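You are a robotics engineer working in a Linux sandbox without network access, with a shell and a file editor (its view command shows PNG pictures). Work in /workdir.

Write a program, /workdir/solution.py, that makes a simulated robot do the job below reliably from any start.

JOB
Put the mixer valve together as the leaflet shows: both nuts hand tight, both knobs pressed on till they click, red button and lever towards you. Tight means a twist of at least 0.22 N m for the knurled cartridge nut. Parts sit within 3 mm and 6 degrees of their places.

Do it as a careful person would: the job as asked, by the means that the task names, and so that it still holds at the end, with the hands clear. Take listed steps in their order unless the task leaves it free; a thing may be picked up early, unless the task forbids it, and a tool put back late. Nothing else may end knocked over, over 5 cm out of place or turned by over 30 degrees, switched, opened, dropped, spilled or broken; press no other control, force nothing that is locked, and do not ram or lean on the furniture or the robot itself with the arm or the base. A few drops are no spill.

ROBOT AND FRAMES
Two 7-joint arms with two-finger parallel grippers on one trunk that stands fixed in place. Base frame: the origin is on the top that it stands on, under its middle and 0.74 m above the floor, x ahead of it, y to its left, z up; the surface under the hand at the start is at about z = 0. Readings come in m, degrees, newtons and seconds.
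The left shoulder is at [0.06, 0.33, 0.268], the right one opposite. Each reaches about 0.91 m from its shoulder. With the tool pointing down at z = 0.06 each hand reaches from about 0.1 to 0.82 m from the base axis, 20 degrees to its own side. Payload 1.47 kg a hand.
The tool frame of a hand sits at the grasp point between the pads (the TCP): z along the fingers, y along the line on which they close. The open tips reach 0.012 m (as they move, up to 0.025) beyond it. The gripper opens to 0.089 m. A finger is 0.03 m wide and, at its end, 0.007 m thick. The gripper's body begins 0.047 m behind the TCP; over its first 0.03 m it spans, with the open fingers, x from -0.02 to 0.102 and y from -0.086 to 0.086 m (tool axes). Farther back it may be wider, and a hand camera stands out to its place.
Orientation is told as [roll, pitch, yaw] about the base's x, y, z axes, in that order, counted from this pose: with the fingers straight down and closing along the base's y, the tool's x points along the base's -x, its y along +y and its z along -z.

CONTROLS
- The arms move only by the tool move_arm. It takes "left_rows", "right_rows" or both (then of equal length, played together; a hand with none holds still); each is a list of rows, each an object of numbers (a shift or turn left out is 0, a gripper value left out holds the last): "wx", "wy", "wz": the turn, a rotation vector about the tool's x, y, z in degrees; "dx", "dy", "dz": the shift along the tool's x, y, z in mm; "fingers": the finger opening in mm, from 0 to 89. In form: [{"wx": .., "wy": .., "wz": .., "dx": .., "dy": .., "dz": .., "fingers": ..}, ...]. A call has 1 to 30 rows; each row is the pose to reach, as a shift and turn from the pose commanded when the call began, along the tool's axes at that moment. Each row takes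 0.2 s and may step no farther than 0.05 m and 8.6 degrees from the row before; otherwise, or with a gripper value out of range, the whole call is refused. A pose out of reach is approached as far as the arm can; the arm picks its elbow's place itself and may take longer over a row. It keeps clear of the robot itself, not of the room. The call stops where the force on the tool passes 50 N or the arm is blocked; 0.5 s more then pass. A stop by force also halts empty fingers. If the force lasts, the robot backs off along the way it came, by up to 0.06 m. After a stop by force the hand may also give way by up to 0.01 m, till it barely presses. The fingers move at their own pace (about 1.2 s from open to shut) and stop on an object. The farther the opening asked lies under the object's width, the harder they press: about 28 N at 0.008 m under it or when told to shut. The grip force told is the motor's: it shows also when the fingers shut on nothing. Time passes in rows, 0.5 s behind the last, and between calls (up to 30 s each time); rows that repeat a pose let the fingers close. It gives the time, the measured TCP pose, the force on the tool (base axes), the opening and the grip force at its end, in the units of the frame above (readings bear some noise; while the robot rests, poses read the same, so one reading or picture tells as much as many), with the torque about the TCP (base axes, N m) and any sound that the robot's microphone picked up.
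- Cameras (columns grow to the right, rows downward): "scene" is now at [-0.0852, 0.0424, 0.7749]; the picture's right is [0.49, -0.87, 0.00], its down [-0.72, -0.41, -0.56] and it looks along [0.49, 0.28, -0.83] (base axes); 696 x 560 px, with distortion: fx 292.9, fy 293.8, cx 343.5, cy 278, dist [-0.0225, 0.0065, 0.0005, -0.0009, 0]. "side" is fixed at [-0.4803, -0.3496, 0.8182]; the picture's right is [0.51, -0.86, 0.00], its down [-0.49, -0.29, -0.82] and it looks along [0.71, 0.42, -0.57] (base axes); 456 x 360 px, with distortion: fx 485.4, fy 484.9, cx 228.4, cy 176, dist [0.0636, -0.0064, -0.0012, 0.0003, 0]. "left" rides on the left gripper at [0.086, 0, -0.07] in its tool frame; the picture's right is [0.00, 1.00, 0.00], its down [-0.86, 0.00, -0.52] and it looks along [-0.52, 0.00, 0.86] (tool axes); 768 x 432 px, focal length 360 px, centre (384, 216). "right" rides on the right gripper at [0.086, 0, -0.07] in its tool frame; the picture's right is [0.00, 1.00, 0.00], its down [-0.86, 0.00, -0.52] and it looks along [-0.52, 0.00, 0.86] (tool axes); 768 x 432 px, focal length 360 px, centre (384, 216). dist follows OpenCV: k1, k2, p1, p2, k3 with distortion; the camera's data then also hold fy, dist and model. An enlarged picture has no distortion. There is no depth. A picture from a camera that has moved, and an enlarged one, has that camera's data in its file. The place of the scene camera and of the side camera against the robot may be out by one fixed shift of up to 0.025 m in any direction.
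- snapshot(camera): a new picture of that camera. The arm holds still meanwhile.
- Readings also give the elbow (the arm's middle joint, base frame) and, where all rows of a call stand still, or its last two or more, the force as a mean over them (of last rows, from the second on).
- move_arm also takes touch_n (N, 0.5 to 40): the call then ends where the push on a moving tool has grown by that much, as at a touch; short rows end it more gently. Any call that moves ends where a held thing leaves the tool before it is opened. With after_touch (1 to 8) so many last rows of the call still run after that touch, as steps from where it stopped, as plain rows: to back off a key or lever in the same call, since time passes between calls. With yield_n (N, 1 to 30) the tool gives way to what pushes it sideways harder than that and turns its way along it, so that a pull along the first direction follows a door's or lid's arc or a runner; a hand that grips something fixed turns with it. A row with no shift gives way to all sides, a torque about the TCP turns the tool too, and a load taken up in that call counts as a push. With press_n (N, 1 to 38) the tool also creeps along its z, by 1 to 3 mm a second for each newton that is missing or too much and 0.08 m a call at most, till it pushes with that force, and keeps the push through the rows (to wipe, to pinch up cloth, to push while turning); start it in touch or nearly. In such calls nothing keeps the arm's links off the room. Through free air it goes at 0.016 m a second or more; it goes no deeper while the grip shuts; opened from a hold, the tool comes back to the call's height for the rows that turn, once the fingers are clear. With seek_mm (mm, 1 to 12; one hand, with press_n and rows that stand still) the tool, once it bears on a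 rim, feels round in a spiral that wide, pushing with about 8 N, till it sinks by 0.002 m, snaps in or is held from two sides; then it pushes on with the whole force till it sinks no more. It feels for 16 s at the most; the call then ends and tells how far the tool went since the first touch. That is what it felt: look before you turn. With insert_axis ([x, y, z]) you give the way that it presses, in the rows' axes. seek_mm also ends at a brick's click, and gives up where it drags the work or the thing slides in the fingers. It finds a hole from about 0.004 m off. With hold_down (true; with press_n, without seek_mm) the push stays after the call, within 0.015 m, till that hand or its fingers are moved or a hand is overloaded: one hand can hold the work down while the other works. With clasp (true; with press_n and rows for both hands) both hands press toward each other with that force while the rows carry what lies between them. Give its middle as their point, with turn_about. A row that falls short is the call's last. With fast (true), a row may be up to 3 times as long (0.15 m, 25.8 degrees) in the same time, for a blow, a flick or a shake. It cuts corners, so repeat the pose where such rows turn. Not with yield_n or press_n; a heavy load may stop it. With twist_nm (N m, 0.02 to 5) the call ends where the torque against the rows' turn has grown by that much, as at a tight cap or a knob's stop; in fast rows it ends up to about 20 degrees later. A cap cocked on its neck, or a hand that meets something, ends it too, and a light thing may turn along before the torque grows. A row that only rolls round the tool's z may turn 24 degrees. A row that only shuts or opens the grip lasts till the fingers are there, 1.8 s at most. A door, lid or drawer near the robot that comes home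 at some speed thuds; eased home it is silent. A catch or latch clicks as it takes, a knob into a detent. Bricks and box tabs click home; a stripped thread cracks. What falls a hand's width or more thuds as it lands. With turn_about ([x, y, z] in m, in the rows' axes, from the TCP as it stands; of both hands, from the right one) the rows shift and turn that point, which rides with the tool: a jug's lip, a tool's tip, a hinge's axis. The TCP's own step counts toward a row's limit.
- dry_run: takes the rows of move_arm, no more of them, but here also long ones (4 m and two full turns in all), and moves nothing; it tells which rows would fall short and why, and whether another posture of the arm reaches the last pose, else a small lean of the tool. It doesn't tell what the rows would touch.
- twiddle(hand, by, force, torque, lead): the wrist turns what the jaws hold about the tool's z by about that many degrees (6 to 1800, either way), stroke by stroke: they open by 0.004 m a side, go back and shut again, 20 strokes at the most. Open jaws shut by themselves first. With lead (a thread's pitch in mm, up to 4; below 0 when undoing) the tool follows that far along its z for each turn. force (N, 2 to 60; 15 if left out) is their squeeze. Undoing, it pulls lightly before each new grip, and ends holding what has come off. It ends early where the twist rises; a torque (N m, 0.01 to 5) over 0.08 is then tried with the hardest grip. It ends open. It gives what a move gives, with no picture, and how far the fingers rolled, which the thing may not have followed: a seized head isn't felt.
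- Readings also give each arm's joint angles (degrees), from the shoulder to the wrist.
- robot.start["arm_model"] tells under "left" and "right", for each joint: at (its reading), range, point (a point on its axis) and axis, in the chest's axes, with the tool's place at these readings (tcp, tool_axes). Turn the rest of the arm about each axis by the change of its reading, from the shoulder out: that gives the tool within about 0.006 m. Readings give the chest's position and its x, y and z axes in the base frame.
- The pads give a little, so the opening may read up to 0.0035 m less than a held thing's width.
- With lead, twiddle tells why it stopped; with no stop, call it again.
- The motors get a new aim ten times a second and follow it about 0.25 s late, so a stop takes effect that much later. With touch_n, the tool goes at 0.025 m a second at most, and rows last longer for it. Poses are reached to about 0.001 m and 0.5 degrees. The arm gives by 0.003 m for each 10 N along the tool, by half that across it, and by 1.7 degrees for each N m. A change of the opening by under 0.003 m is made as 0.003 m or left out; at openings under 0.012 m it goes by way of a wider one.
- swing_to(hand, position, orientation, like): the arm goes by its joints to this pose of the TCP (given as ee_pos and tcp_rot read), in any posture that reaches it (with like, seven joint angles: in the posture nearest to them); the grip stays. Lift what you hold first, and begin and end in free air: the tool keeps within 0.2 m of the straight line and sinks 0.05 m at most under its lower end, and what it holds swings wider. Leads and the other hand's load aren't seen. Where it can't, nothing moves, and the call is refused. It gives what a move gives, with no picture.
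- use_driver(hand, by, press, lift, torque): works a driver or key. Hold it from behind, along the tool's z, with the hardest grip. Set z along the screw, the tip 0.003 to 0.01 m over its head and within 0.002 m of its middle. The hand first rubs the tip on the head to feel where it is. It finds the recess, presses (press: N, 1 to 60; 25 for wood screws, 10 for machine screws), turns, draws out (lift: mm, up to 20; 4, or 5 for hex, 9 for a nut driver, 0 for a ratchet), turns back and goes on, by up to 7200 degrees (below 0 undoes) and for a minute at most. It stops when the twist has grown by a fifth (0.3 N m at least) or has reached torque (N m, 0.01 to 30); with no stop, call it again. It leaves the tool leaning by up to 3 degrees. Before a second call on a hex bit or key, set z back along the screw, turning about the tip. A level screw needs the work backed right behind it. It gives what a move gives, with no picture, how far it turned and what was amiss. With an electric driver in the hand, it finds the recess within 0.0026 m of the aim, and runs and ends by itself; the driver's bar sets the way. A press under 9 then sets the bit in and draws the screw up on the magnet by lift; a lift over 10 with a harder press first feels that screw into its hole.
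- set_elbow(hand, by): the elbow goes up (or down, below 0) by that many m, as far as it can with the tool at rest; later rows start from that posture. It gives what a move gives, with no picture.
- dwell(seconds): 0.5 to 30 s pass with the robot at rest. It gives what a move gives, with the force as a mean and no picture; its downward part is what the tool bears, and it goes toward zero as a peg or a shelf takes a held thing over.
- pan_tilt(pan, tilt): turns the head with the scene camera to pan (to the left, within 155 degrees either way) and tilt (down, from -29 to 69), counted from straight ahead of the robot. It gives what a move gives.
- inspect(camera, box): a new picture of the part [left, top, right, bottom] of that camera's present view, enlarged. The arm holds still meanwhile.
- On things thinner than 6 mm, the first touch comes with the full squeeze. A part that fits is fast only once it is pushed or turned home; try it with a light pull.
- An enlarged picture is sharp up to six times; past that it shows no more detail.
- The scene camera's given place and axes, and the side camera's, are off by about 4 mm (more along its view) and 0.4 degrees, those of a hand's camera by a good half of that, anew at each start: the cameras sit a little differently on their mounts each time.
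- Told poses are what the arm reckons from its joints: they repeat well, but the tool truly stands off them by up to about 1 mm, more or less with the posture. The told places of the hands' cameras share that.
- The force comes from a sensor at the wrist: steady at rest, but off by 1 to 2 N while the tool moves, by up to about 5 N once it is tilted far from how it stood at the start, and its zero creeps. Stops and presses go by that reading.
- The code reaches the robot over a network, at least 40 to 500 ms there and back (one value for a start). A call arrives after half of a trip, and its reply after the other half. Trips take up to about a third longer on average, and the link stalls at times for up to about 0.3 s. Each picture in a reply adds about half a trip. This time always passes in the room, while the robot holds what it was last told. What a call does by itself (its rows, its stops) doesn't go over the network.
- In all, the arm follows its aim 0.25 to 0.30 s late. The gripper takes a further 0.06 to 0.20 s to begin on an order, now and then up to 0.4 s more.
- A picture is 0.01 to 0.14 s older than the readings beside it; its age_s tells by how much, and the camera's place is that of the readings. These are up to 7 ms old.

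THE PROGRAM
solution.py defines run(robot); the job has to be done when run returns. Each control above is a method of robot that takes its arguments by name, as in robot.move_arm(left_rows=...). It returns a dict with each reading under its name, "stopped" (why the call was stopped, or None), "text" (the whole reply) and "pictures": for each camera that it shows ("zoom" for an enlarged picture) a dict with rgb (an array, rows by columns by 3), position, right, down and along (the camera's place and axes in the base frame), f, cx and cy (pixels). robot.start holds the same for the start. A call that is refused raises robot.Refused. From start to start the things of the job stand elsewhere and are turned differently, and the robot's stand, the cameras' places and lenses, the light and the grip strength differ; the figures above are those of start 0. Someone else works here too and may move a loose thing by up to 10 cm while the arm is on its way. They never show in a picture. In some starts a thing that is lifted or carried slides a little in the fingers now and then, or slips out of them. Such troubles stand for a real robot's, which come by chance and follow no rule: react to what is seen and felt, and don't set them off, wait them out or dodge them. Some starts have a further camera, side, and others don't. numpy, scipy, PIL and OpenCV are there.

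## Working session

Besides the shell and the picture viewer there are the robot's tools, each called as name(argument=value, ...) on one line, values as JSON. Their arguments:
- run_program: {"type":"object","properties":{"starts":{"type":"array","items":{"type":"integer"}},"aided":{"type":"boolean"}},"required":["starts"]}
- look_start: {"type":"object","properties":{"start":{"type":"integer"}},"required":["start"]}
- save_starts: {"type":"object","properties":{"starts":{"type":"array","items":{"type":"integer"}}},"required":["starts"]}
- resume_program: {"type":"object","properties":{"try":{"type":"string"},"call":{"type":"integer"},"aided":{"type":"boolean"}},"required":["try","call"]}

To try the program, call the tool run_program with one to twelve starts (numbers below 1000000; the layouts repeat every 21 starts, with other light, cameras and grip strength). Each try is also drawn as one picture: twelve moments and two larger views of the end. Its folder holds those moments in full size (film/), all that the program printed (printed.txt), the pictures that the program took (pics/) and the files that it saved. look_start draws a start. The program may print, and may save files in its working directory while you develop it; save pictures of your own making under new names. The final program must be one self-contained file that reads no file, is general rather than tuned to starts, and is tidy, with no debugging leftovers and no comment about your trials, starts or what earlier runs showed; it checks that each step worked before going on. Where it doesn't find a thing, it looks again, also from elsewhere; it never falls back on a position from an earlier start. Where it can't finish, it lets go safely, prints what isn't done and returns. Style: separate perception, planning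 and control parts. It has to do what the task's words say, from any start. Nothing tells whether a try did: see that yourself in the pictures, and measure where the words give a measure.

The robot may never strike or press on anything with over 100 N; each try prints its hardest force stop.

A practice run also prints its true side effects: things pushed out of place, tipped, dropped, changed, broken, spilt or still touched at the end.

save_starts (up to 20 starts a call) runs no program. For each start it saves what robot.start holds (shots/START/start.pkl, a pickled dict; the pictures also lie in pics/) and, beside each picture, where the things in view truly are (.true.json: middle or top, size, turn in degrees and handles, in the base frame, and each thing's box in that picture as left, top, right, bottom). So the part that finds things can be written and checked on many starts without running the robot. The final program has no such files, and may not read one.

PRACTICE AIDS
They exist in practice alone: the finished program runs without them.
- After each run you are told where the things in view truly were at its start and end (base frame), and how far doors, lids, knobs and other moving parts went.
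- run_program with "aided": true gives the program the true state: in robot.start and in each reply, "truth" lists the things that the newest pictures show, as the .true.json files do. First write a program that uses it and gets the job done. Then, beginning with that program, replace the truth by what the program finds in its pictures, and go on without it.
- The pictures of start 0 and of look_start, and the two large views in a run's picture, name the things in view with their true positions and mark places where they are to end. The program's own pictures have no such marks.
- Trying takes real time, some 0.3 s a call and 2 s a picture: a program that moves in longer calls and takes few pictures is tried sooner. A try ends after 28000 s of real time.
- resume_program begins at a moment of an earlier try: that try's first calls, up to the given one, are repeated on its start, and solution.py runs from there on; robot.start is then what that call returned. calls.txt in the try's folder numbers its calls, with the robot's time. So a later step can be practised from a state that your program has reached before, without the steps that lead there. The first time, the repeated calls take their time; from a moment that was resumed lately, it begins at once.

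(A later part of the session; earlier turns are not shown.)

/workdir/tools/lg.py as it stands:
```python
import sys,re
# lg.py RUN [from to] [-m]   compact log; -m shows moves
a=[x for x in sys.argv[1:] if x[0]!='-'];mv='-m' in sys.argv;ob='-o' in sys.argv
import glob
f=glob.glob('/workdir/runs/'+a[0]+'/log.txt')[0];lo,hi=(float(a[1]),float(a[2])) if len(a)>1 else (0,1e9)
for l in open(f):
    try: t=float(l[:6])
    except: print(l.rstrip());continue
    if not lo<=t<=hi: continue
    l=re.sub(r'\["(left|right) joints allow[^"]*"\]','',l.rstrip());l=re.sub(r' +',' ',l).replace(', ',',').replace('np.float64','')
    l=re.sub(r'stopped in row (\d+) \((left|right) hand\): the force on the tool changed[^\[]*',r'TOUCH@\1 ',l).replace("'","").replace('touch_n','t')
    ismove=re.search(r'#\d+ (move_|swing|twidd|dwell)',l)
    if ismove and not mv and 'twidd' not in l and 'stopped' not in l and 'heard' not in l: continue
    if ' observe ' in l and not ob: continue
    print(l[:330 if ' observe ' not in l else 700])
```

run_program(starts=[134,137,132,117,118,119])

```text
start 134: the program ran to its end; ended at 615 s after 273 calls; force stops 0; side effects: none; picture: runs/024_start134/film.png
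truly, at the start (base frame, m): white thermostatic cartridge middle [0.153, 0.255, 0.031], turned -141.0 degrees; chrome sleeve middle [0.5, 0.31, 0.023], turned -79.0 degrees; blue flow cartridge middle [0.473, 0.394, 0.031], turned -142.0 degrees; chrome sleeve middle [0.406, 0.043, 0.023], turned 122.0 degrees; red stop ring middle [0.757, 0.272, 0.005], turned 83.0 degrees; chrome face plate middle [0.269, 0.352, 0.005], turned 17.0 degrees; knurled cartridge nut middle [0.663, 0.216, 0.008], turned -133.0 degrees; temperature knob middle [0.595, 0.334, 0.015], turned -133.0 degrees; knurled cartridge nut middle [0.093, -0.064, 0.008], turned -169.0 degrees; lever knob middle [0.199, 0.01, 0.015], turned -44.0 degrees; leaflet middle [0.545, -0.042, 0.133], turned -134.0 degrees
truly, at the end (base frame, m): white thermostatic cartridge middle [0.426, 0.171, 0.079], turned 171.0 degrees; chrome sleeve middle [0.366, 0.111, 0.071], turned -93.0 degrees; blue flow cartridge middle [0.366, 0.111, 0.079], turned 176.0 degrees; chrome sleeve middle [0.426, 0.17, 0.071], turned 152.0 degrees; red stop ring middle [0.426, 0.171, 0.086], turned 23.0 degrees; chrome face plate middle [0.396, 0.14, 0.073], turned -135.0 degrees; knurled cartridge nut middle [0.366, 0.112, 0.074], turned 167.0 degrees; temperature knob middle [0.424, 0.173, 0.109], turned -135.0 degrees; knurled cartridge nut middle [0.426, 0.171, 0.074], turned -138.0 degrees; lever knob middle [0.357, 0.121, 0.109], turned -134.0 degrees
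62 set_down white cartridge
165 fit Setback('the fingers missed the cartridge nut')
The mixer valve is assembled.
t 615.0 real 1235 cpu 47

start 137: the program ran to its end; ended at 655 s after 262 calls; force stops 0; side effects: none; picture: runs/024_start137/film.png
truly, at the start (base frame, m): white thermostatic cartridge middle [0.189, 0.02, 0.031], turned -81.0 degrees; chrome sleeve middle [0.276, 0.407, 0.023], turned -114.0 degrees; blue flow cartridge middle [0.308, 0.537, 0.031], turned 115.0 degrees; chrome sleeve middle [0.419, -0.165, 0.023], turned -4.0 degrees; red stop ring middle [0.205, 0.345, 0.005], turned 80.0 degrees; chrome face plate middle [0.255, 0.17, 0.017], turned -90.0 degrees; knurled cartridge nut middle [0.385, 0.453, 0.008], turned 77.0 degrees; temperature knob middle [0.156, 0.208, 0.015], turned -80.0 degrees; knurled cartridge nut middle [0.21, -0.104, 0.008], turned -135.0 degrees; lever knob middle [0.421, 0.004, 0.015], turned -1.0 degrees; leaflet middle [0.624, 0.215, 0.133], turned -96.0 degrees
truly, at the end (base frame, m): white thermostatic cartridge middle [0.38, 0.222, 0.079], turned -84.0 degrees; chrome sleeve middle [0.38, 0.138, 0.071], turned 7.0 degrees; blue flow cartridge middle [0.38, 0.138, 0.079], turned 25.0 degrees; chrome sleeve middle [0.38, 0.222, 0.071], turned 26.0 degrees; red stop ring middle [0.38, 0.222, 0.086], turned 84.0 degrees; chrome face plate middle [0.38, 0.18, 0.073], turned -90.0 degrees; knurled cartridge nut middle [0.38, 0.222, 0.074], turned 74.0 degrees; temperature knob middle [0.377, 0.222, 0.109], turned -90.0 degrees; knurled cartridge nut middle [0.38, 0.138, 0.074], turned -150.0 degrees; lever knob middle [0.366, 0.138, 0.109], turned -91.0 degrees
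480 set_down sleeve
The mixer valve is assembled.
t 654.9 real 1354 cpu 37

start 132: the program ran to its end; ended at 619 s after 268 calls; force stops 0; side effects: none; picture: runs/024_start132/film.png
truly, at the start (base frame, m): white thermostatic cartridge middle [0.249, -0.009, 0.031], turned 112.0 degrees; chrome sleeve middle [0.449, 0.299, 0.023], turned 78.0 degrees; blue flow cartridge middle [0.391, 0.273, 0.031], turned 130.0 degrees; chrome sleeve middle [0.096, -0.019, 0.023], turned -18.0 degrees; red stop ring middle [0.541, 0.359, 0.005], turned 110.0 degrees; chrome face plate middle [0.243, 0.314, 0.005], turned 50.0 degrees; knurled cartridge nut middle [0.545, 0.275, 0.008], turned 44.0 degrees; temperature knob middle [0.392, 0.418, 0.015], turned -147.0 degrees; knurled cartridge nut middle [0.269, -0.155, 0.008], turned -110.0 degrees; lever knob middle [0.204, 0.164, 0.015], turned 47.0 degrees; leaflet middle [0.583, 0.025, 0.133], turned -122.0 degrees
truly, at the end (base frame, m): white thermostatic cartridge middle [0.426, 0.171, 0.079], turned 97.0 degrees; chrome sleeve middle [0.367, 0.112, 0.071], turned 3.0 degrees; blue flow cartridge middle [0.367, 0.112, 0.079], turned 115.0 degrees; chrome sleeve middle [0.426, 0.171, 0.071], turned 90.0 degrees; red stop ring middle [0.426, 0.171, 0.086], turned 64.0 degrees; chrome face plate middle [0.396, 0.142, 0.073], turned -135.0 degrees; knurled cartridge nut middle [0.366, 0.112, 0.074], turned 11.0 degrees; temperature knob middle [0.424, 0.173, 0.109], turned -135.0 degrees; knurled cartridge nut middle [0.426, 0.171, 0.074], turned -115.0 degrees; lever knob middle [0.357, 0.121, 0.109], turned -136.0 degrees
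402 set_down sleeve
The mixer valve is assembled.
t 618.7 real 1314 cpu 43

start 117: the program ran to its end; ended at 611 s after 255 calls; force stops 0; side effects: none; picture: runs/024_start117/film.png
truly, at the start (base frame, m): white thermostatic cartridge middle [0.254, 0.044, 0.031], turned -48.0 degrees; chrome sleeve middle [0.667, 0.29, 0.023], turned -113.0 degrees; blue flow cartridge middle [0.578, 0.293, 0.031], turned 7.0 degrees; chrome sleeve middle [0.152, 0.034, 0.023], turned 68.0 degrees; red stop ring middle [0.291, 0.329, 0.005], turned 140.0 degrees; chrome face plate middle [0.24, 0.222, 0.012], turned -45.0 degrees; knurled cartridge nut middle [0.413, 0.317, 0.008], turned 173.0 degrees; temperature knob middle [0.568, 0.388, 0.015], turned -42.0 degrees; knurled cartridge nut middle [0.261, -0.058, 0.008], turned -113.0 degrees; lever knob middle [0.208, 0.128, 0.015], turned 45.0 degrees; leaflet middle [0.55, 0.006, 0.133], turned -130.0 degrees
truly, at the end (base frame, m): white thermostatic cartridge middle [0.426, 0.171, 0.079], turned -64.0 degrees; chrome sleeve middle [0.426, 0.171, 0.071], turned 172.0 degrees; blue flow cartridge middle [0.366, 0.112, 0.079], turned -23.0 degrees; chrome sleeve middle [0.366, 0.112, 0.071], turned 53.0 degrees; red stop ring middle [0.426, 0.171, 0.086], turned 125.0 degrees; chrome face plate middle [0.397, 0.142, 0.073], turned -135.0 degrees; knurled cartridge nut middle [0.366, 0.112, 0.074], turned 110.0 degrees; temperature knob middle [0.424, 0.173, 0.109], turned -134.0 degrees; knurled cartridge nut middle [0.426, 0.171, 0.074], turned -24.0 degrees; lever knob middle [0.357, 0.121, 0.109], turned -136.0 degrees
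513 search; The mixer valve is assembled.
t 611.2 real 1252 cpu 28

start 118: the program ran to its end; ended at 767 s after 312 calls; force stops 0; side effects: none; picture: runs/024_start118/film.png
truly, at the start (base frame, m): white thermostatic cartridge middle [0.14, 0.138, 0.031], turned 130.0 degrees; chrome sleeve middle [0.364, 0.333, 0.023], turned 178.0 degrees; blue flow cartridge middle [0.481, 0.141, 0.031], turned -172.0 degrees; chrome sleeve middle [0.14, -0.033, 0.023], turned -65.0 degrees; red stop ring middle [0.217, 0.152, 0.005], turned 56.0 degrees; chrome face plate middle [0.29, 0.446, 0.005], turned -162.0 degrees; knurled cartridge nut middle [0.165, 0.27, 0.008], turned 87.0 degrees; temperature knob middle [0.523, 0.376, 0.015], turned 116.0 degrees; knurled cartridge nut middle [0.09, 0.089, 0.008], turned -110.0 degrees; lever knob middle [0.229, 0.006, 0.015], turned 93.0 degrees; leaflet middle [0.486, -0.048, 0.133], turned -136.0 degrees
truly, at the end (base frame, m): white thermostatic cartridge middle [0.355, 0.171, 0.079], turned 100.0 degrees; chrome sleeve middle [0.356, 0.171, 0.071], turned 103.0 degrees; blue flow cartridge middle [0.295, 0.112, 0.079], turned -157.0 degrees; chrome sleeve middle [0.296, 0.112, 0.071], turned -51.0 degrees; red stop ring middle [0.355, 0.171, 0.086], turned 31.0 degrees; chrome face plate middle [0.325, 0.141, 0.073], turned -135.0 degrees; knurled cartridge nut middle [0.355, 0.171, 0.074], turned -62.0 degrees; temperature knob middle [0.353, 0.173, 0.109], turned -135.0 degrees; knurled cartridge nut middle [0.296, 0.112, 0.074], turned -144.0 degrees; lever knob middle [0.286, 0.121, 0.109], turned -135.0 degrees; leaflet middle [0.486, -0.048, 0.133], turned -136.0 degrees
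127 set_down cartridge nut
521 fit Slipped('the sleeve slipped from the fingers')
525 search; 548 search; 594 set_down sleeve
The mixer valve is assembled.
t 767.3 real 1486 cpu 62

start 119: the program ran to its end; ended at 1075 s after 383 calls; force stops 0; side effects: none; picture: runs/024_start119/film.png
truly, at the start (base frame, m): white thermostatic cartridge middle [0.481, 0.094, 0.031], turned -130.0 degrees; chrome sleeve middle [0.604, 0.45, 0.023], turned -109.0 degrees; blue flow cartridge middle [0.44, 0.307, 0.031], turned -90.0 degrees; chrome sleeve middle [0.106, 0.018, 0.023], turned -138.0 degrees; red stop ring middle [0.351, 0.331, 0.005], turned 127.0 degrees; chrome face plate middle [0.205, 0.174, 0.011], turned -71.0 degrees; knurled cartridge nut middle [0.466, 0.355, 0.008], turned 37.0 degrees; temperature knob middle [0.515, 0.274, 0.015], turned -68.0 degrees; knurled cartridge nut middle [0.173, -0.177, 0.008], turned -129.0 degrees; lever knob middle [0.329, -0.061, 0.015], turned -16.0 degrees; leaflet middle [0.566, -0.055, 0.133], turned -131.0 degrees
truly, at the end (base frame, m): white thermostatic cartridge middle [0.426, 0.171, 0.079], turned -115.0 degrees; chrome sleeve middle [0.425, 0.172, 0.071], turned -140.0 degrees; blue flow cartridge middle [0.366, 0.111, 0.079], turned -120.0 degrees; chrome sleeve middle [0.366, 0.111, 0.071], turned -107.0 degrees; red stop ring middle [0.426, 0.171, 0.086], turned 142.0 degrees; chrome face plate middle [0.473, 0.07, 0.014], turned -151.0 degrees; knurled cartridge nut middle [0.426, 0.171, 0.074], turned -11.0 degrees; temperature knob middle [0.515, 0.274, 0.015], turned -68.0 degrees; knurled cartridge nut middle [0.366, 0.112, 0.074], turned -68.0 degrees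; lever knob middle [0.329, -0.061, 0.015], turned -16.0 degrees; leaflet middle [0.566, -0.055, 0.133], turned -131.0 degrees
449 travel Slipped('the sleeve slipped from the fingers')
453 search; 479 fit Setback('the fingers missed the sleeve')
479 search; 528 search; 567 travel Slipped('the face plate slipped from the fingers')
588 search; 593 search; 605 search; 641 search; 650 search; 660 search; 671 search; 680 search; 689 search; 719 search; 732 search; 755 search; 768 search; 780 search; 800 search; 818 search; 843 search; 854 search; 864 search; 864 travel Setback('there is no free way')
864 search; 891 search; 919 search; 927 search; 939 search; 951 search; 961 search; 976 search; 1010 search; 1024 search; 1037 search; 1055 search; 1066 search; 1074 fit GiveUp("I can't find the face plate")
Stopped: I can't find the face plate. Not done: face plate, temperature knob, lever knob.
t 1074.4 real 2296 cpu 343
```

```bash
cd /workdir && python3 tools/lg.py 024_start119 540 660 | cut -c1-260 | head -70; ls runs/024_start119/film; ls runs/024_start119/pics | wc -l
```

```text
 543.6 #209 refind face plate 0.80 [206.3,173.7,7.2] y-70.8 t14.1 was face plate 0.80 [206.2,173.9,7.0] y-70.8 t14.0
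 543.6 #209 plan_grasp 0.3s (right,65.82,detours 0,[200.5,171.8,31.5],lean 14,[113,29,-35,124,9,25,145])
 567.4 #217 swing r -> [407.1,136.4,168.1] [-0.5,0.7,42.8] q [28,28,32,93,-17,64,-159] dq 3 F [-1.9,0.4,-0.8] Mz -0.02 w 32.9 stopped (right hand): the held thing left the tool; the commanded pose is now the measured one
 567.4 #217 EXC in travel Slipped(the face plate slipped from the fingers)
 571.0 #219 plan_part_view 0.4s (right,30.47,detours 0,[413.5,151.5,197.0],lean 0,[54,26,0,87,0,67,24])
 576.0 #221 on seat face plate 0.21 [-1.14 0.45 24.23 -0.86 0.01 -0.05]
 576.0 #221 plan_part_view 0.4s (right,32.95,detours 0,[406.2,124.2,197.0],lean 0,[53,21,0,95,0,64,113])
 580.2 #223 on seat face plate 0.26 [ -4.27 2.16 -2.03 -10.03 17.25 -3.67]
 580.2 #223 plan_part_view 0.4s (left,34.84,detours 0,[378.9,131.5,197.0],lean 0,[32,-16,0,139,0,57,-118])
 588.4 #226 on seat face plate 0.18 [-0.54 0.89 22.27 0.08 0.45 0.31]
 588.4 #226 plan_search 0.1s (left,-0.49,detours 0,[356.9,32.8,260.0],lean 0,[45,-11,0,123,0,68,-45])
 592.8 #228 fallen 1.8s face plate 0.45 [472.0,71.4,8.6] y28.7 t16.4 mid [472.6,70.5,12.4]
 592.8 #228 fallen 1.8s face plate 0.29 [398.3,28.8,11.0] y28.9 t0.0 mid [398.3,28.8,15.0]
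 592.8 #228 fallen 1.4s face plate 0.29 [262.5,465.7,19.4] y-158.2 t33.3 mid [261.5,467.6,22.8]
 592.8 #228 plan_search 0.1s (left,-0.26,detours 0,[579.6,629.8,240.0],lean 0,[-30,25,0,81,0,73,45])
 604.7 #231 fallen 1.8s face plate 0.16 [703.8,655.1,12.0] y-15.7 t0.0 mid [703.8,655.1,16.0]
 604.7 #231 fallen 1.6s face plate 0.22 [190.8,554.0,19.7] y45.1 t42.3 mid [188.9,555.9,22.7]
 604.7 #231 fallen 1.6s face plate 0.20 [272.4,434.1,0.0] y43.9 t0.0 mid [272.4,434.1,4.0]
 604.7 #231 plan_search 0.2s (right,-0.36,detours 0,[-139.3,-215.0,300.0],lean 0,[150,-51,0,145,0,86,-45])
 617.3 #234 fallen 1.5s face plate 0.12 [101.1,-106.3,35.2] y109.3 t23.4 mid [101.7,-107.8,38.8]
 617.3 #234 fallen 1.3s face plate 0.34 [366.7,-92.5,20.0] y48.4 t44.3 mid [368.8,-94.3,22.9]
 617.3 #234 fallen 1.6s face plate 0.14 [11.3,-91.6,18.4] y146.5 t40.9 mid [12.7,-89.4,21.4]
 627.7 #245 scene shift [-18.9,4.4,-2.0]
 627.7 #245 leaflet 0.81 [568.7,-61.2,0.0,-0.0,-0.0,-130.5]
 627.7 #245 fallen 1.7s face plate 0.50 [470.4,68.6,10.0] y-150.9 t18.9 mid [471.0,67.4,13.7]
 627.7 #245 fallen 1.5s face plate 0.33 [720.2,729.9,18.3] y-62.1 t40.7 mid [722.6,731.1,21.3]
 627.7 #245 fallen 1.4s face plate 0.41 [1064.4,362.2,16.7] y135.4 t35.3 mid [1066.0,363.8,20.0]
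 627.7 #245 plan_part_view 0.3s (left,23.82,detours 0,[491.0,67.4,138.7],lean 0,[31,12,0,117,0,51,31])
 641.0 #247 fallen 2.1s face plate 0.49 [471.9,71.2,9.9] y-151.5 t17.5 mid [472.5,70.1,13.7]
 641.0 #247 fallen 1.9s face plate 0.27 [409.7,-128.6,18.9] y-131.2 t40.4 mid [407.7,-126.9,21.9]
 641.0 #248 refind face plate 0.48 [471.7,71.3,9.3] y-151.5 t17.1 was face plate 0.50 [471.9,71.2,9.8] y-151.5 t17.5
 641.0 #248 refind face plate 0.49 [471.9,71.3,9.7] y-151.5 t17.8 was face plate 0.50 [470.4,68.6,10.0] y-150.9 t18.9
 641.0 #248 plan_search 0.1s (left,-0.33,detours 0,[639.4,174.5,240.0],lean 0,[15,25,0,81,0,73,135])
 650.5 #250 fallen 1.9s face plate 0.50 [472.4,72.1,9.2] y28.6 t18.6 mid [473.0,71.0,13.0]
 650.5 #250 fallen 1.8s face plate 0.28 [401.2,34.5,12.0] y-151.0 t19.5 mid [401.7,33.3,15.8]
 650.5 #250 fallen 1.7s face plate 0.26 [405.2,-135.1,8.0] y48.7 t14.1 mid [404.5,-134.5,11.8]
 650.5 #250 plan_search 0.1s (right,-0.43,detours 0,[-303.8,-120.0,260.0],lean 0,[150,-11,0,123,0,68,-45])
 659.6 #252 fallen 1.5s face plate 0.24 [93.9,-91.8,17.4] y-94.6 t38.4 mid [96.4,-92.0,20.6]
 659.6 #252 fallen 1.6s face plate 0.33 [-142.5,257.7,18.6] y-43.1 t37.2 mid [-140.8,259.4,21.8]
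 659.6 #252 fallen 1.5s face plate 0.24 [-33.8,-89.5,18.4] y-53.2 t39.8 mid [-31.8,-88.0,21.5]
 659.6 #252 plan_search 0.1s (right,-0.27,detours 0,[222.5,-167.6,300.0],lean 0,[45,-51,0,145,0,86,-45])
00_0s.png
01_26s.png
02_58s.png
03_81s.png
04_107s.png
05_137s.png
06_320s.png
07_433s.png
08_547s.png
09_689s.png
10_901s.png
11_1075s.png
330
```

View /workdir/runs/024_start119/film.png

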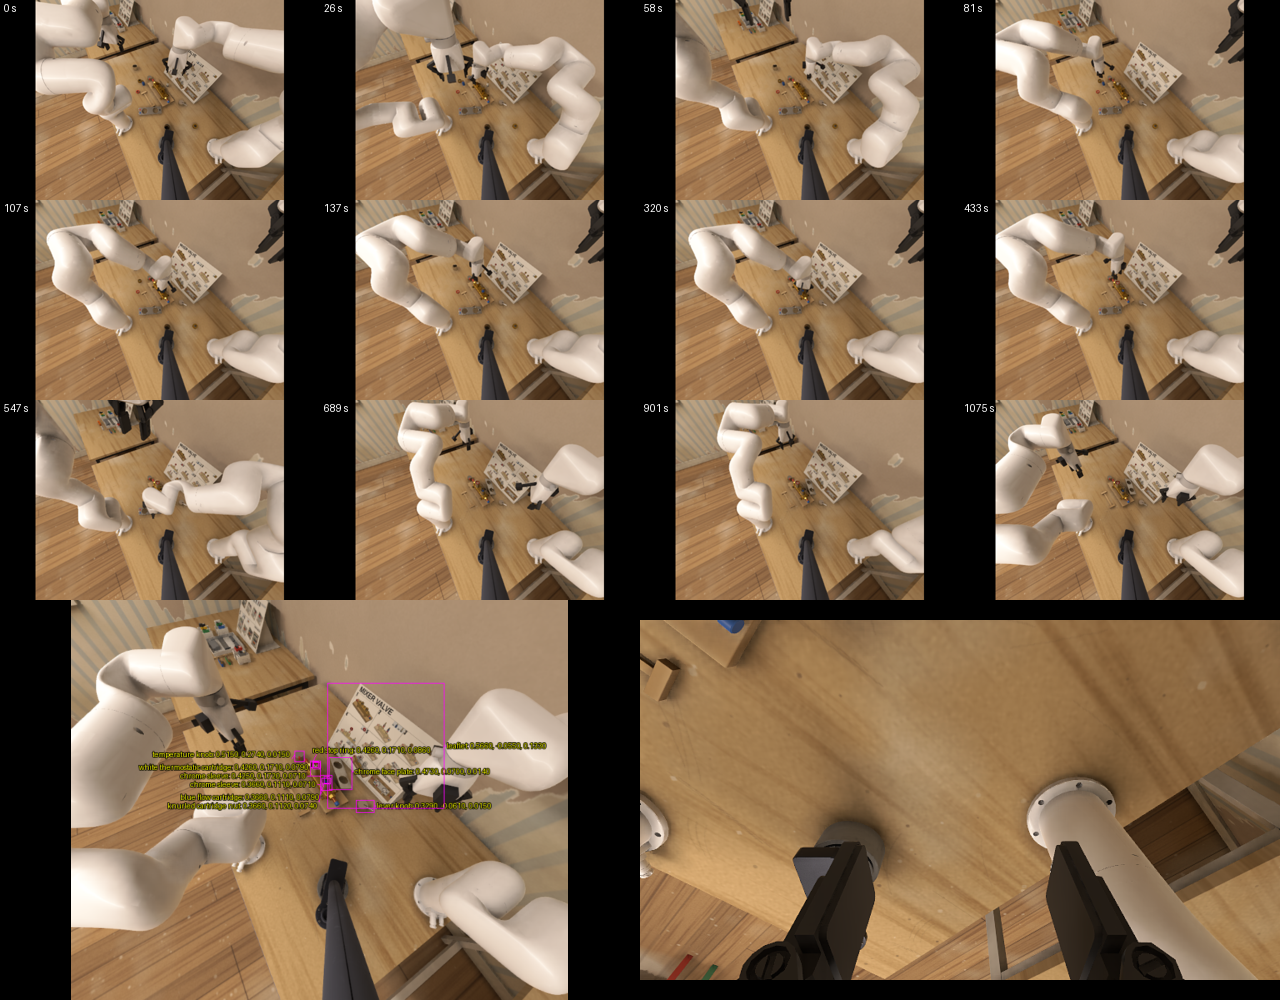

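```bash
cd /workdir && ls runs/024_start119/pics | grep -E "^2(4[6-9]|50)" ; cat tools/dev.py; cat src/c_vision.py
```

```text
import sys,json,glob,pickle,time,os
sys.path.insert(0,'/workdir')
src=''.join(open(f).read()+'\n' for f in sorted(glob.glob('/workdir/src/[a-z]_*.py'))).rstrip()+'\n'
if not os.path.exists('/workdir/main.py') or open('/workdir/main.py').read()!=src: open('/workdir/main.py','w').write(src)
import main as M
from main import *
sys.modules['mainmod']=M
np.set_printoptions(precision=2,suppress=True,linewidth=220)
WOOD=np.array([.27,.42,4.95])
def load(f,wood=WOOD):
    j=json.load(open(f.replace('.png','.json')));rgb=cv2.imread(f)[:,:,::-1].copy()
    v=View(rgb,frame(j['right'],j['down'],j['along'],np.array(j['position'])*1000),j['f'],(j['cx'],j['cy']),wood);v.name=f;return v
def overlay(v,items,k=1,screens=()):
    im=cv2.resize(v.rgb[:,:,::-1],None,fx=k,fy=k,interpolation=cv2.INTER_CUBIC if k>1 else cv2.INTER_AREA)
    for it in items:
        b,p=it[:2];t=edge_points(v,b,p,screens)
        for u in v.project(apply(p,t[:,:3])):
            if abs(u).max()<1e4: cv2.circle(im,tuple(((u*k-.5)*16).astype(int).tolist()),12,it[3] if len(it)>3 else (0,255,0),-1,cv2.LINE_AA,4)
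        if len(it)>2 and it[2]: cv2.putText(im,it[2],tuple(np.clip(v.project(place(p))*k+[8,-8],[0,14],1e4).astype(int).tolist()),0,.5,(255,255,0),1,cv2.LINE_AA)
    return im
def sheet(ims,cols,out='/tmp/m1.png'):
    h=max(i.shape[0] for i in ims);w=max(i.shape[1] for i in ims)
    ims=[cv2.copyMakeBorder(i,0,h-i.shape[0],0,w-i.shape[1],cv2.BORDER_CONSTANT) for i in ims]
    while len(ims)%cols: ims.append(ims[0]*0)
    cv2.imwrite(out,np.vstack([np.hstack(ims[i:i+cols]) for i in range(0,len(ims),cols)]))
def truth(n):
    T={}
    for f in glob.glob(f'/workdir/shots/{n%21}/pics/*.true.json'):
        for t in json.load(open(f))['things']: T[(t['name'],tuple(t['centre']))]=t
    return list(T.values())
def recs(run):
    run='/workdir/runs/'+run
    rec=pickle.load(open(run+'/rec.pkl','rb'))
    J=[(f,json.load(open(f))) for f in sorted(glob.glob(run+'/pics/*.json')) if '.true' not in f]
    for r in rec:
        r['view']=None
        if r.get('told') is None: continue
        c=[f for f,j in J if norm(np.array(j['position'])*1000-place(r['told']))<1e-6 and (('zoom' in f)==(r['tag'] not in('observe','far','near'))) and ('f' not in r or abs(j['f']-r['f'])<1e-6)]
        if c: r['file']=c[0].replace('.json','.png');r['view']=load(r['file'],r['wood']).posed(r['camera'])
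    return rec
KN={k.name:k for k in KINDS}
class Fake:
    Refused=Exception
    def __init__(s,n): s.start=pickle.load(open(f'/workdir/shots/{n%21 if n%21<20 else 0}/start.pkl','rb'))
def world_from(run,r):
    rb=Fake(int(run.split('start')[1]));arms=[Arm(rb,'left'),Arm(rb,'right')]
    for a,q,o in zip(arms,r['angles'],r['openings']): a.angles=q;a.opening=o;a.pose=a.kin.poses(q)[0];a.valve=r['valve']
    w=World(arms,r['valve'],r['leaflet'],r['wall'])
    w.loose=[Part(KN[n],p,s) for n,p,s in r['parts']];w.mounted=[Part(KN[n],p) for n,p in r['mounted']]
    return w
def P(p): return '%s %.2f %s y%.0f t%.0f'%(p.kind.name,p.score,place(p.pose).round(1),yaw_of(p.pose),tilt_of(p.pose))
# =============================================================================
# Perception: pictures and model matching
# =============================================================================


def ramp(values, zero, one):
    return np.clip((values - zero) / (one - zero), 0, 1)


def tones(rgb):
    """Redness, yellowness and lightness, on a logarithmic scale."""
    r, g, b = np.moveaxis(np.log(rgb.astype(np.float32) + 12), -1, 0)
    return np.stack([r - g, g - b, (r + g) / 2], axis=-1)


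class View:
    """A picture with its pinhole camera. `wood` holds the bench's tones in that camera."""

    def __init__(self, rgb, pose, focal, centre, wood):
        self.rgb, self.pose, self.focal, self.centre, self.wood = rgb, pose, focal, np.asarray(centre), wood
        self.eye = place(pose)
        self.extent = np.array(rgb.shape[1::-1])

    def posed(self, pose):
        return View(self.rgb, pose, self.focal, self.centre, self.wood)

    def pixels(self, seen):
        """Where points of the camera's frame fall in the picture."""
        return seen[..., :2] / np.maximum(seen[..., 2:], 1) * self.focal + self.centre

    def project(self, points):
        return self.pixels(apply(inv(self.pose), points))

    def covers(self, pixels, border=2):
        return ((pixels > border) & (pixels < self.extent - border)).all(-1)

    def density(self, point):
        """Pixels per mm at a point."""
        return self.focal / max(apply(inv(self.pose), point)[2], 1)

    def near(self, point, radius, grain):
        """The picture as a camera at the same spot would take it, aimed at a point, at `grain` mm a pixel."""
        ahead = (point - self.eye) / norm(point - self.eye)
        down = np.cross(ahead, self.pose[:3, 0])
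        pose = frame(np.cross(down, ahead), down, ahead, self.eye)
        finer = int(np.clip(np.ceil(self.density(point) * grain - 0.2), 1, 4))
        half, focal = int(radius / grain) + 4, norm(point - self.eye) / grain
        rays = np.array([[1, 0, 0.5 - half * finer], [0, 1, 0.5 - half * finer], [0, 0, focal * finer]])
        lens = np.array([[self.focal, 0, self.centre[0] - 0.5], [0, self.focal, self.centre[1] - 0.5], [0, 0, 1]])
        rgb = cv2.warpPerspective(self.rgb, lens @ self.pose[:3, :3].T @ pose[:3, :3] @ rays, (2 * half * finer,) * 2,
                                  flags=cv2.INTER_LINEAR | cv2.WARP_INVERSE_MAP, borderValue=(0, 0, 0))
        rgb = cv2.resize(rgb, (2 * half, 2 * half), interpolation=cv2.INTER_AREA)
        return View(rgb, pose, focal, (half, half), self.wood)

    def sample(self, points):
        """The colours at a grid of points; black where the picture ends."""
        pixels = (self.project(points) - 0.5).astype(np.float32)
        return cv2.remap(self.rgb, pixels[..., 0], pixels[..., 1], cv2.INTER_LINEAR)

    @cached_property
    def smooth(self):
        return cv2.GaussianBlur(np.log(self.rgb.astype(np.float32) + 20), (0, 0), 1.0)

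    @cached_property
    def edges(self):
        """Edge strength from 0 to 1, as a complex number whose phase is twice the edge's direction."""
        shades = cv2.GaussianBlur(tones(self.rgb), (0, 0), 0.8) * np.float32([1.5, 1.5, 1])
        slope = (cv2.Scharr(shades, -1, 1, 0) + 1j * cv2.Scharr(shades, -1, 0, 1)) / 32
        square = (slope * slope).sum(-1)
        known = cv2.erode(self.rgb.any(-1).astype(np.uint8), np.ones((5, 5), np.uint8))
        return (known * square / (abs(square) + 0.04 ** 2)).astype(np.complex64)

    @cached_property
    def paints(self):
        return paint_maps(self.rgb, self.wood)


def stitch(tiles, focal):
    """One view from enlarged parts of a camera's picture."""
    low = np.min([-t.centre * focal / t.focal for t in tiles], axis=0)
    high = np.max([(t.extent - t.centre) * focal / t.focal for t in tiles], axis=0)
    width, height = np.ceil(high - low).astype(int)
    rgb = np.zeros((height, width, 3), np.uint8)
    for tile in tiles:
        k = focal / tile.focal
        warp = np.c_[k * np.eye(2), k * (0.5 - tile.centre) - low - 0.5]
        cv2.warpAffine(tile.rgb, warp, (width, height), rgb, borderMode=cv2.BORDER_TRANSPARENT)
    return View(rgb, tiles[0].pose, focal, -low, tiles[0].wood)


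def paint_maps(rgb, wood):
    """How well each pixel fits each paint, from 0 to 1."""
    red, yellow, light = np.moveaxis(tones(rgb) - wood.astype(np.float32), -1, 0)
    warmth = yellow + red
    maps = [ramp(red - 0.3 * np.maximum(yellow, 0), 0.15, 0.4),
            ramp(-warmth, 0.75, 1.05),
            ramp(yellow, 0.1, 0.3) * ramp(red, 0.35, 0.2),
            ramp(-yellow, 0.04, 0.16) * ramp(-warmth, 1.05, 0.8) * ramp(red, 0.2, 0.05) * ramp(light, -1.2, -0.8),
            ramp(-light, 0.3, 0.8)]
    return np.array(maps) * rgb.any(-1)


def edge_points(view, body, pose, screens, most=10000):
    """The body's edges in sight, in its own frame. `screens` lists (body, pose) that may hide some."""
    return unscreened(view, body.edges_from(apply(inv(pose), view.eye), most), pose, screens)


def unscreened(view, table, pose, screens):
    for screen, screen_pose in screens:
        back = inv(screen_pose)
        table = table[~screen.blocks(apply(back @ pose, table[:, :3]), apply(back, view.eye))]
    return table


def edge_normals(view, placement, table):
    """The pixels of edge points and the directions across the edges there."""
    pixels = view.pixels(apply(placement, table[:, :3]))
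    along = view.pixels(apply(placement, table[:, :3] + 0.1 * table[:, 6:9])) - pixels
    return pixels, along[:, ::-1] * [1, -1] / (norm(along, axis=1)[:, None] + 1e-9)


def match(view, body, pose, offsets, screens=(), most=260):
    """How well the edges and the paints fit, each from 0 to 1, with the body shifted by each offset."""
    placement = inv(view.pose) @ pose
    moves = (offsets @ view.pose[:3, :3]).astype(np.float32)

    def cells(points):
        x, y, z = apply(placement, points).astype(np.float32).T[:, :, None] + moves.T[:, None]
        zoom = np.float32(view.focal) / np.maximum(z, 1)
        column = np.clip(x * zoom + np.float32(view.centre[0]), 0, int(view.extent[0]) - 1).astype(np.int32)
        row = np.clip(y * zoom + np.float32(view.centre[1]), 0, int(view.extent[1]) - 1).astype(np.int32)
        return row * int(view.extent[0]) + column

    edges = edge_points(view, body, pose, screens, most)
    skin = unscreened(view, body.skin_from(apply(inv(pose), view.eye), pose[2, :3], most // 6), pose, screens)
    if len(edges) < 8:
        return np.zeros((2, len(offsets)))
    across = edge_normals(view, placement, edges)[1] @ [1, -1j]
    edge_fit = ((across ** 2).astype(np.complex64) @ view.edges.ravel()[cells(edges[:, :3])]).real / len(edges)
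    paint_fit, weights = np.full(len(offsets), -0.1), 0.1
    for paint in np.unique(skin[:, 6]).astype(int):
        points = skin[skin[:, 6] == paint, :3]
        weight = min(len(points), 12)
        paint_fit = paint_fit + weight * np.log(0.1 + 0.9 * view.paints[paint].ravel()[cells(points)].mean(0))
        weights += weight
    return np.array([np.maximum(edge_fit, 0), np.exp(paint_fit / weights)])


def best_match(view, body, poses, offsets, screens=(), most=260):
    """The best score over poses and offsets, and its pose."""
    best = (-1.0, None)
    for pose in poses:
        edge_fit, paint_fit = match(view, body, pose, offsets, screens, most)
        scores = np.sqrt((edge_fit + 0.02) * paint_fit)
        k = scores.argmax()
        if scores[k] > best[0]:
            best = (float(scores[k]), shift(*offsets[k]) @ pose)
    return best


def nearest_edges(view, pixels, normals, window):
    """How far off the strongest nearby edge lies along each normal, and its strength."""
    steps = np.arange(-window - 1, window + 1.01, 0.5)
    profile = 0
    for side in (-1.5, 0, 1.5):
        start = pixels - 0.5 + side * normals[:, ::-1] * [-1, 1]
        grid = (start[:, None] + steps[:, None] * normals[:, None]).astype(np.float32)
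        profile = profile + cv2.remap(view.smooth, grid[..., 0], grid[..., 1], cv2.INTER_LINEAR,
                                      borderMode=cv2.BORDER_REPLICATE) / 3
    slope = norm(profile[:, 2:] - profile[:, :-2], axis=2)
    before, here, after = slope[:, :-2], slope[:, 1:-1], slope[:, 2:]
    merit = np.sqrt(here) * ((here > before) & (here >= after)) * np.exp(-(steps[2:-2] / window) ** 2)
    pick = np.arange(len(pixels)), merit.argmax(1)
    bend = np.minimum(before[pick] - 2 * here[pick] + after[pick], -1e-9)
    found = merit[pick] > 0
    return (steps[2:-2][pick[1]] + 0.25 * (before[pick] - after[pick]) / bend) * found, here[pick] * found


def fit_edges(views, body, placement, sigma, screens=(), windows=(2.0, 1.2, 0.7, 0.45, 0.45), start=0.0):
    """The parameters that lay the body's edges on those in the pictures.

    placement(x, view) gives the poses of the camera and of the body; sigma tells how far each
    parameter may stray from zero; windows are the search widths in mm, round by round.
    """
    sigma = np.asarray(sigma, float)
    x = np.zeros(len(sigma)) + start
    free = np.flatnonzero(sigma)
    tables = []
    for view in views:
        camera, pose = placement(x, view)
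        tables.append(edge_points(view.posed(camera), body, pose, screens))

    def in_camera(x, view):
        camera, pose = placement(x, view)
        return inv(camera) @ pose

    for window in windows:
        slopes, gaps, weights, scales = [], [], [], []
        for view, table in zip(views, tables):
            seen = in_camera(x, view)
            pixels, normals = edge_normals(view, seen, table)
            inside = view.covers(pixels, 4)
            if inside.sum() < 8:
                continue
            points, pixels, normals = table[inside, :3], pixels[inside], normals[inside]
            width = max(1.5, window * view.focal / np.median(apply(seen, points)[:, 2]))
            gap, strength = nearest_edges(view, pixels, normals, width)
            moved = [view.pixels(apply(in_camera(x + 0.01 * np.eye(len(x))[k], view), points)) for k in free]
            slopes.append(np.column_stack([((m - pixels) * normals).sum(1) / 0.01 for m in moved]))
            gaps.append(gap)
            weights.append(ramp(strength, 0.008, 0.04) * min(1, 60 / len(gap)))
            scales.append(np.full(len(gap), width / 3))
        if not gaps:
            break
        slope, gap, weight, scale = (np.concatenate(a) for a in (slopes, gaps, weights, scales))
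        step, prior = np.zeros(len(free)), sigma[free] ** -2
        for _ in range(6):
            robust = weight / (scale ** 2 + (gap - slope @ step) ** 2)
            pull = slope.T @ (robust * gap) - prior * x[free]
            step = np.linalg.solve(slope.T * robust @ slope + np.diag(prior), pull)
        x[free] += step
    return x


def refine(view, body, pose, sigma, screens=(), axes=shift(), **options):
    """The body's pose after a fit; sigma holds shifts and turns about its middle, along the given axes."""
    pivot = shift(*apply(pose, body.middle) - place(axes)) @ axes

    def moved(x):
        return pivot @ nudge(x) @ inv(pivot) @ pose

    return moved(fit_edges([view], body, lambda x, _: (view.pose, moved(x)), sigma, screens, **options))
```

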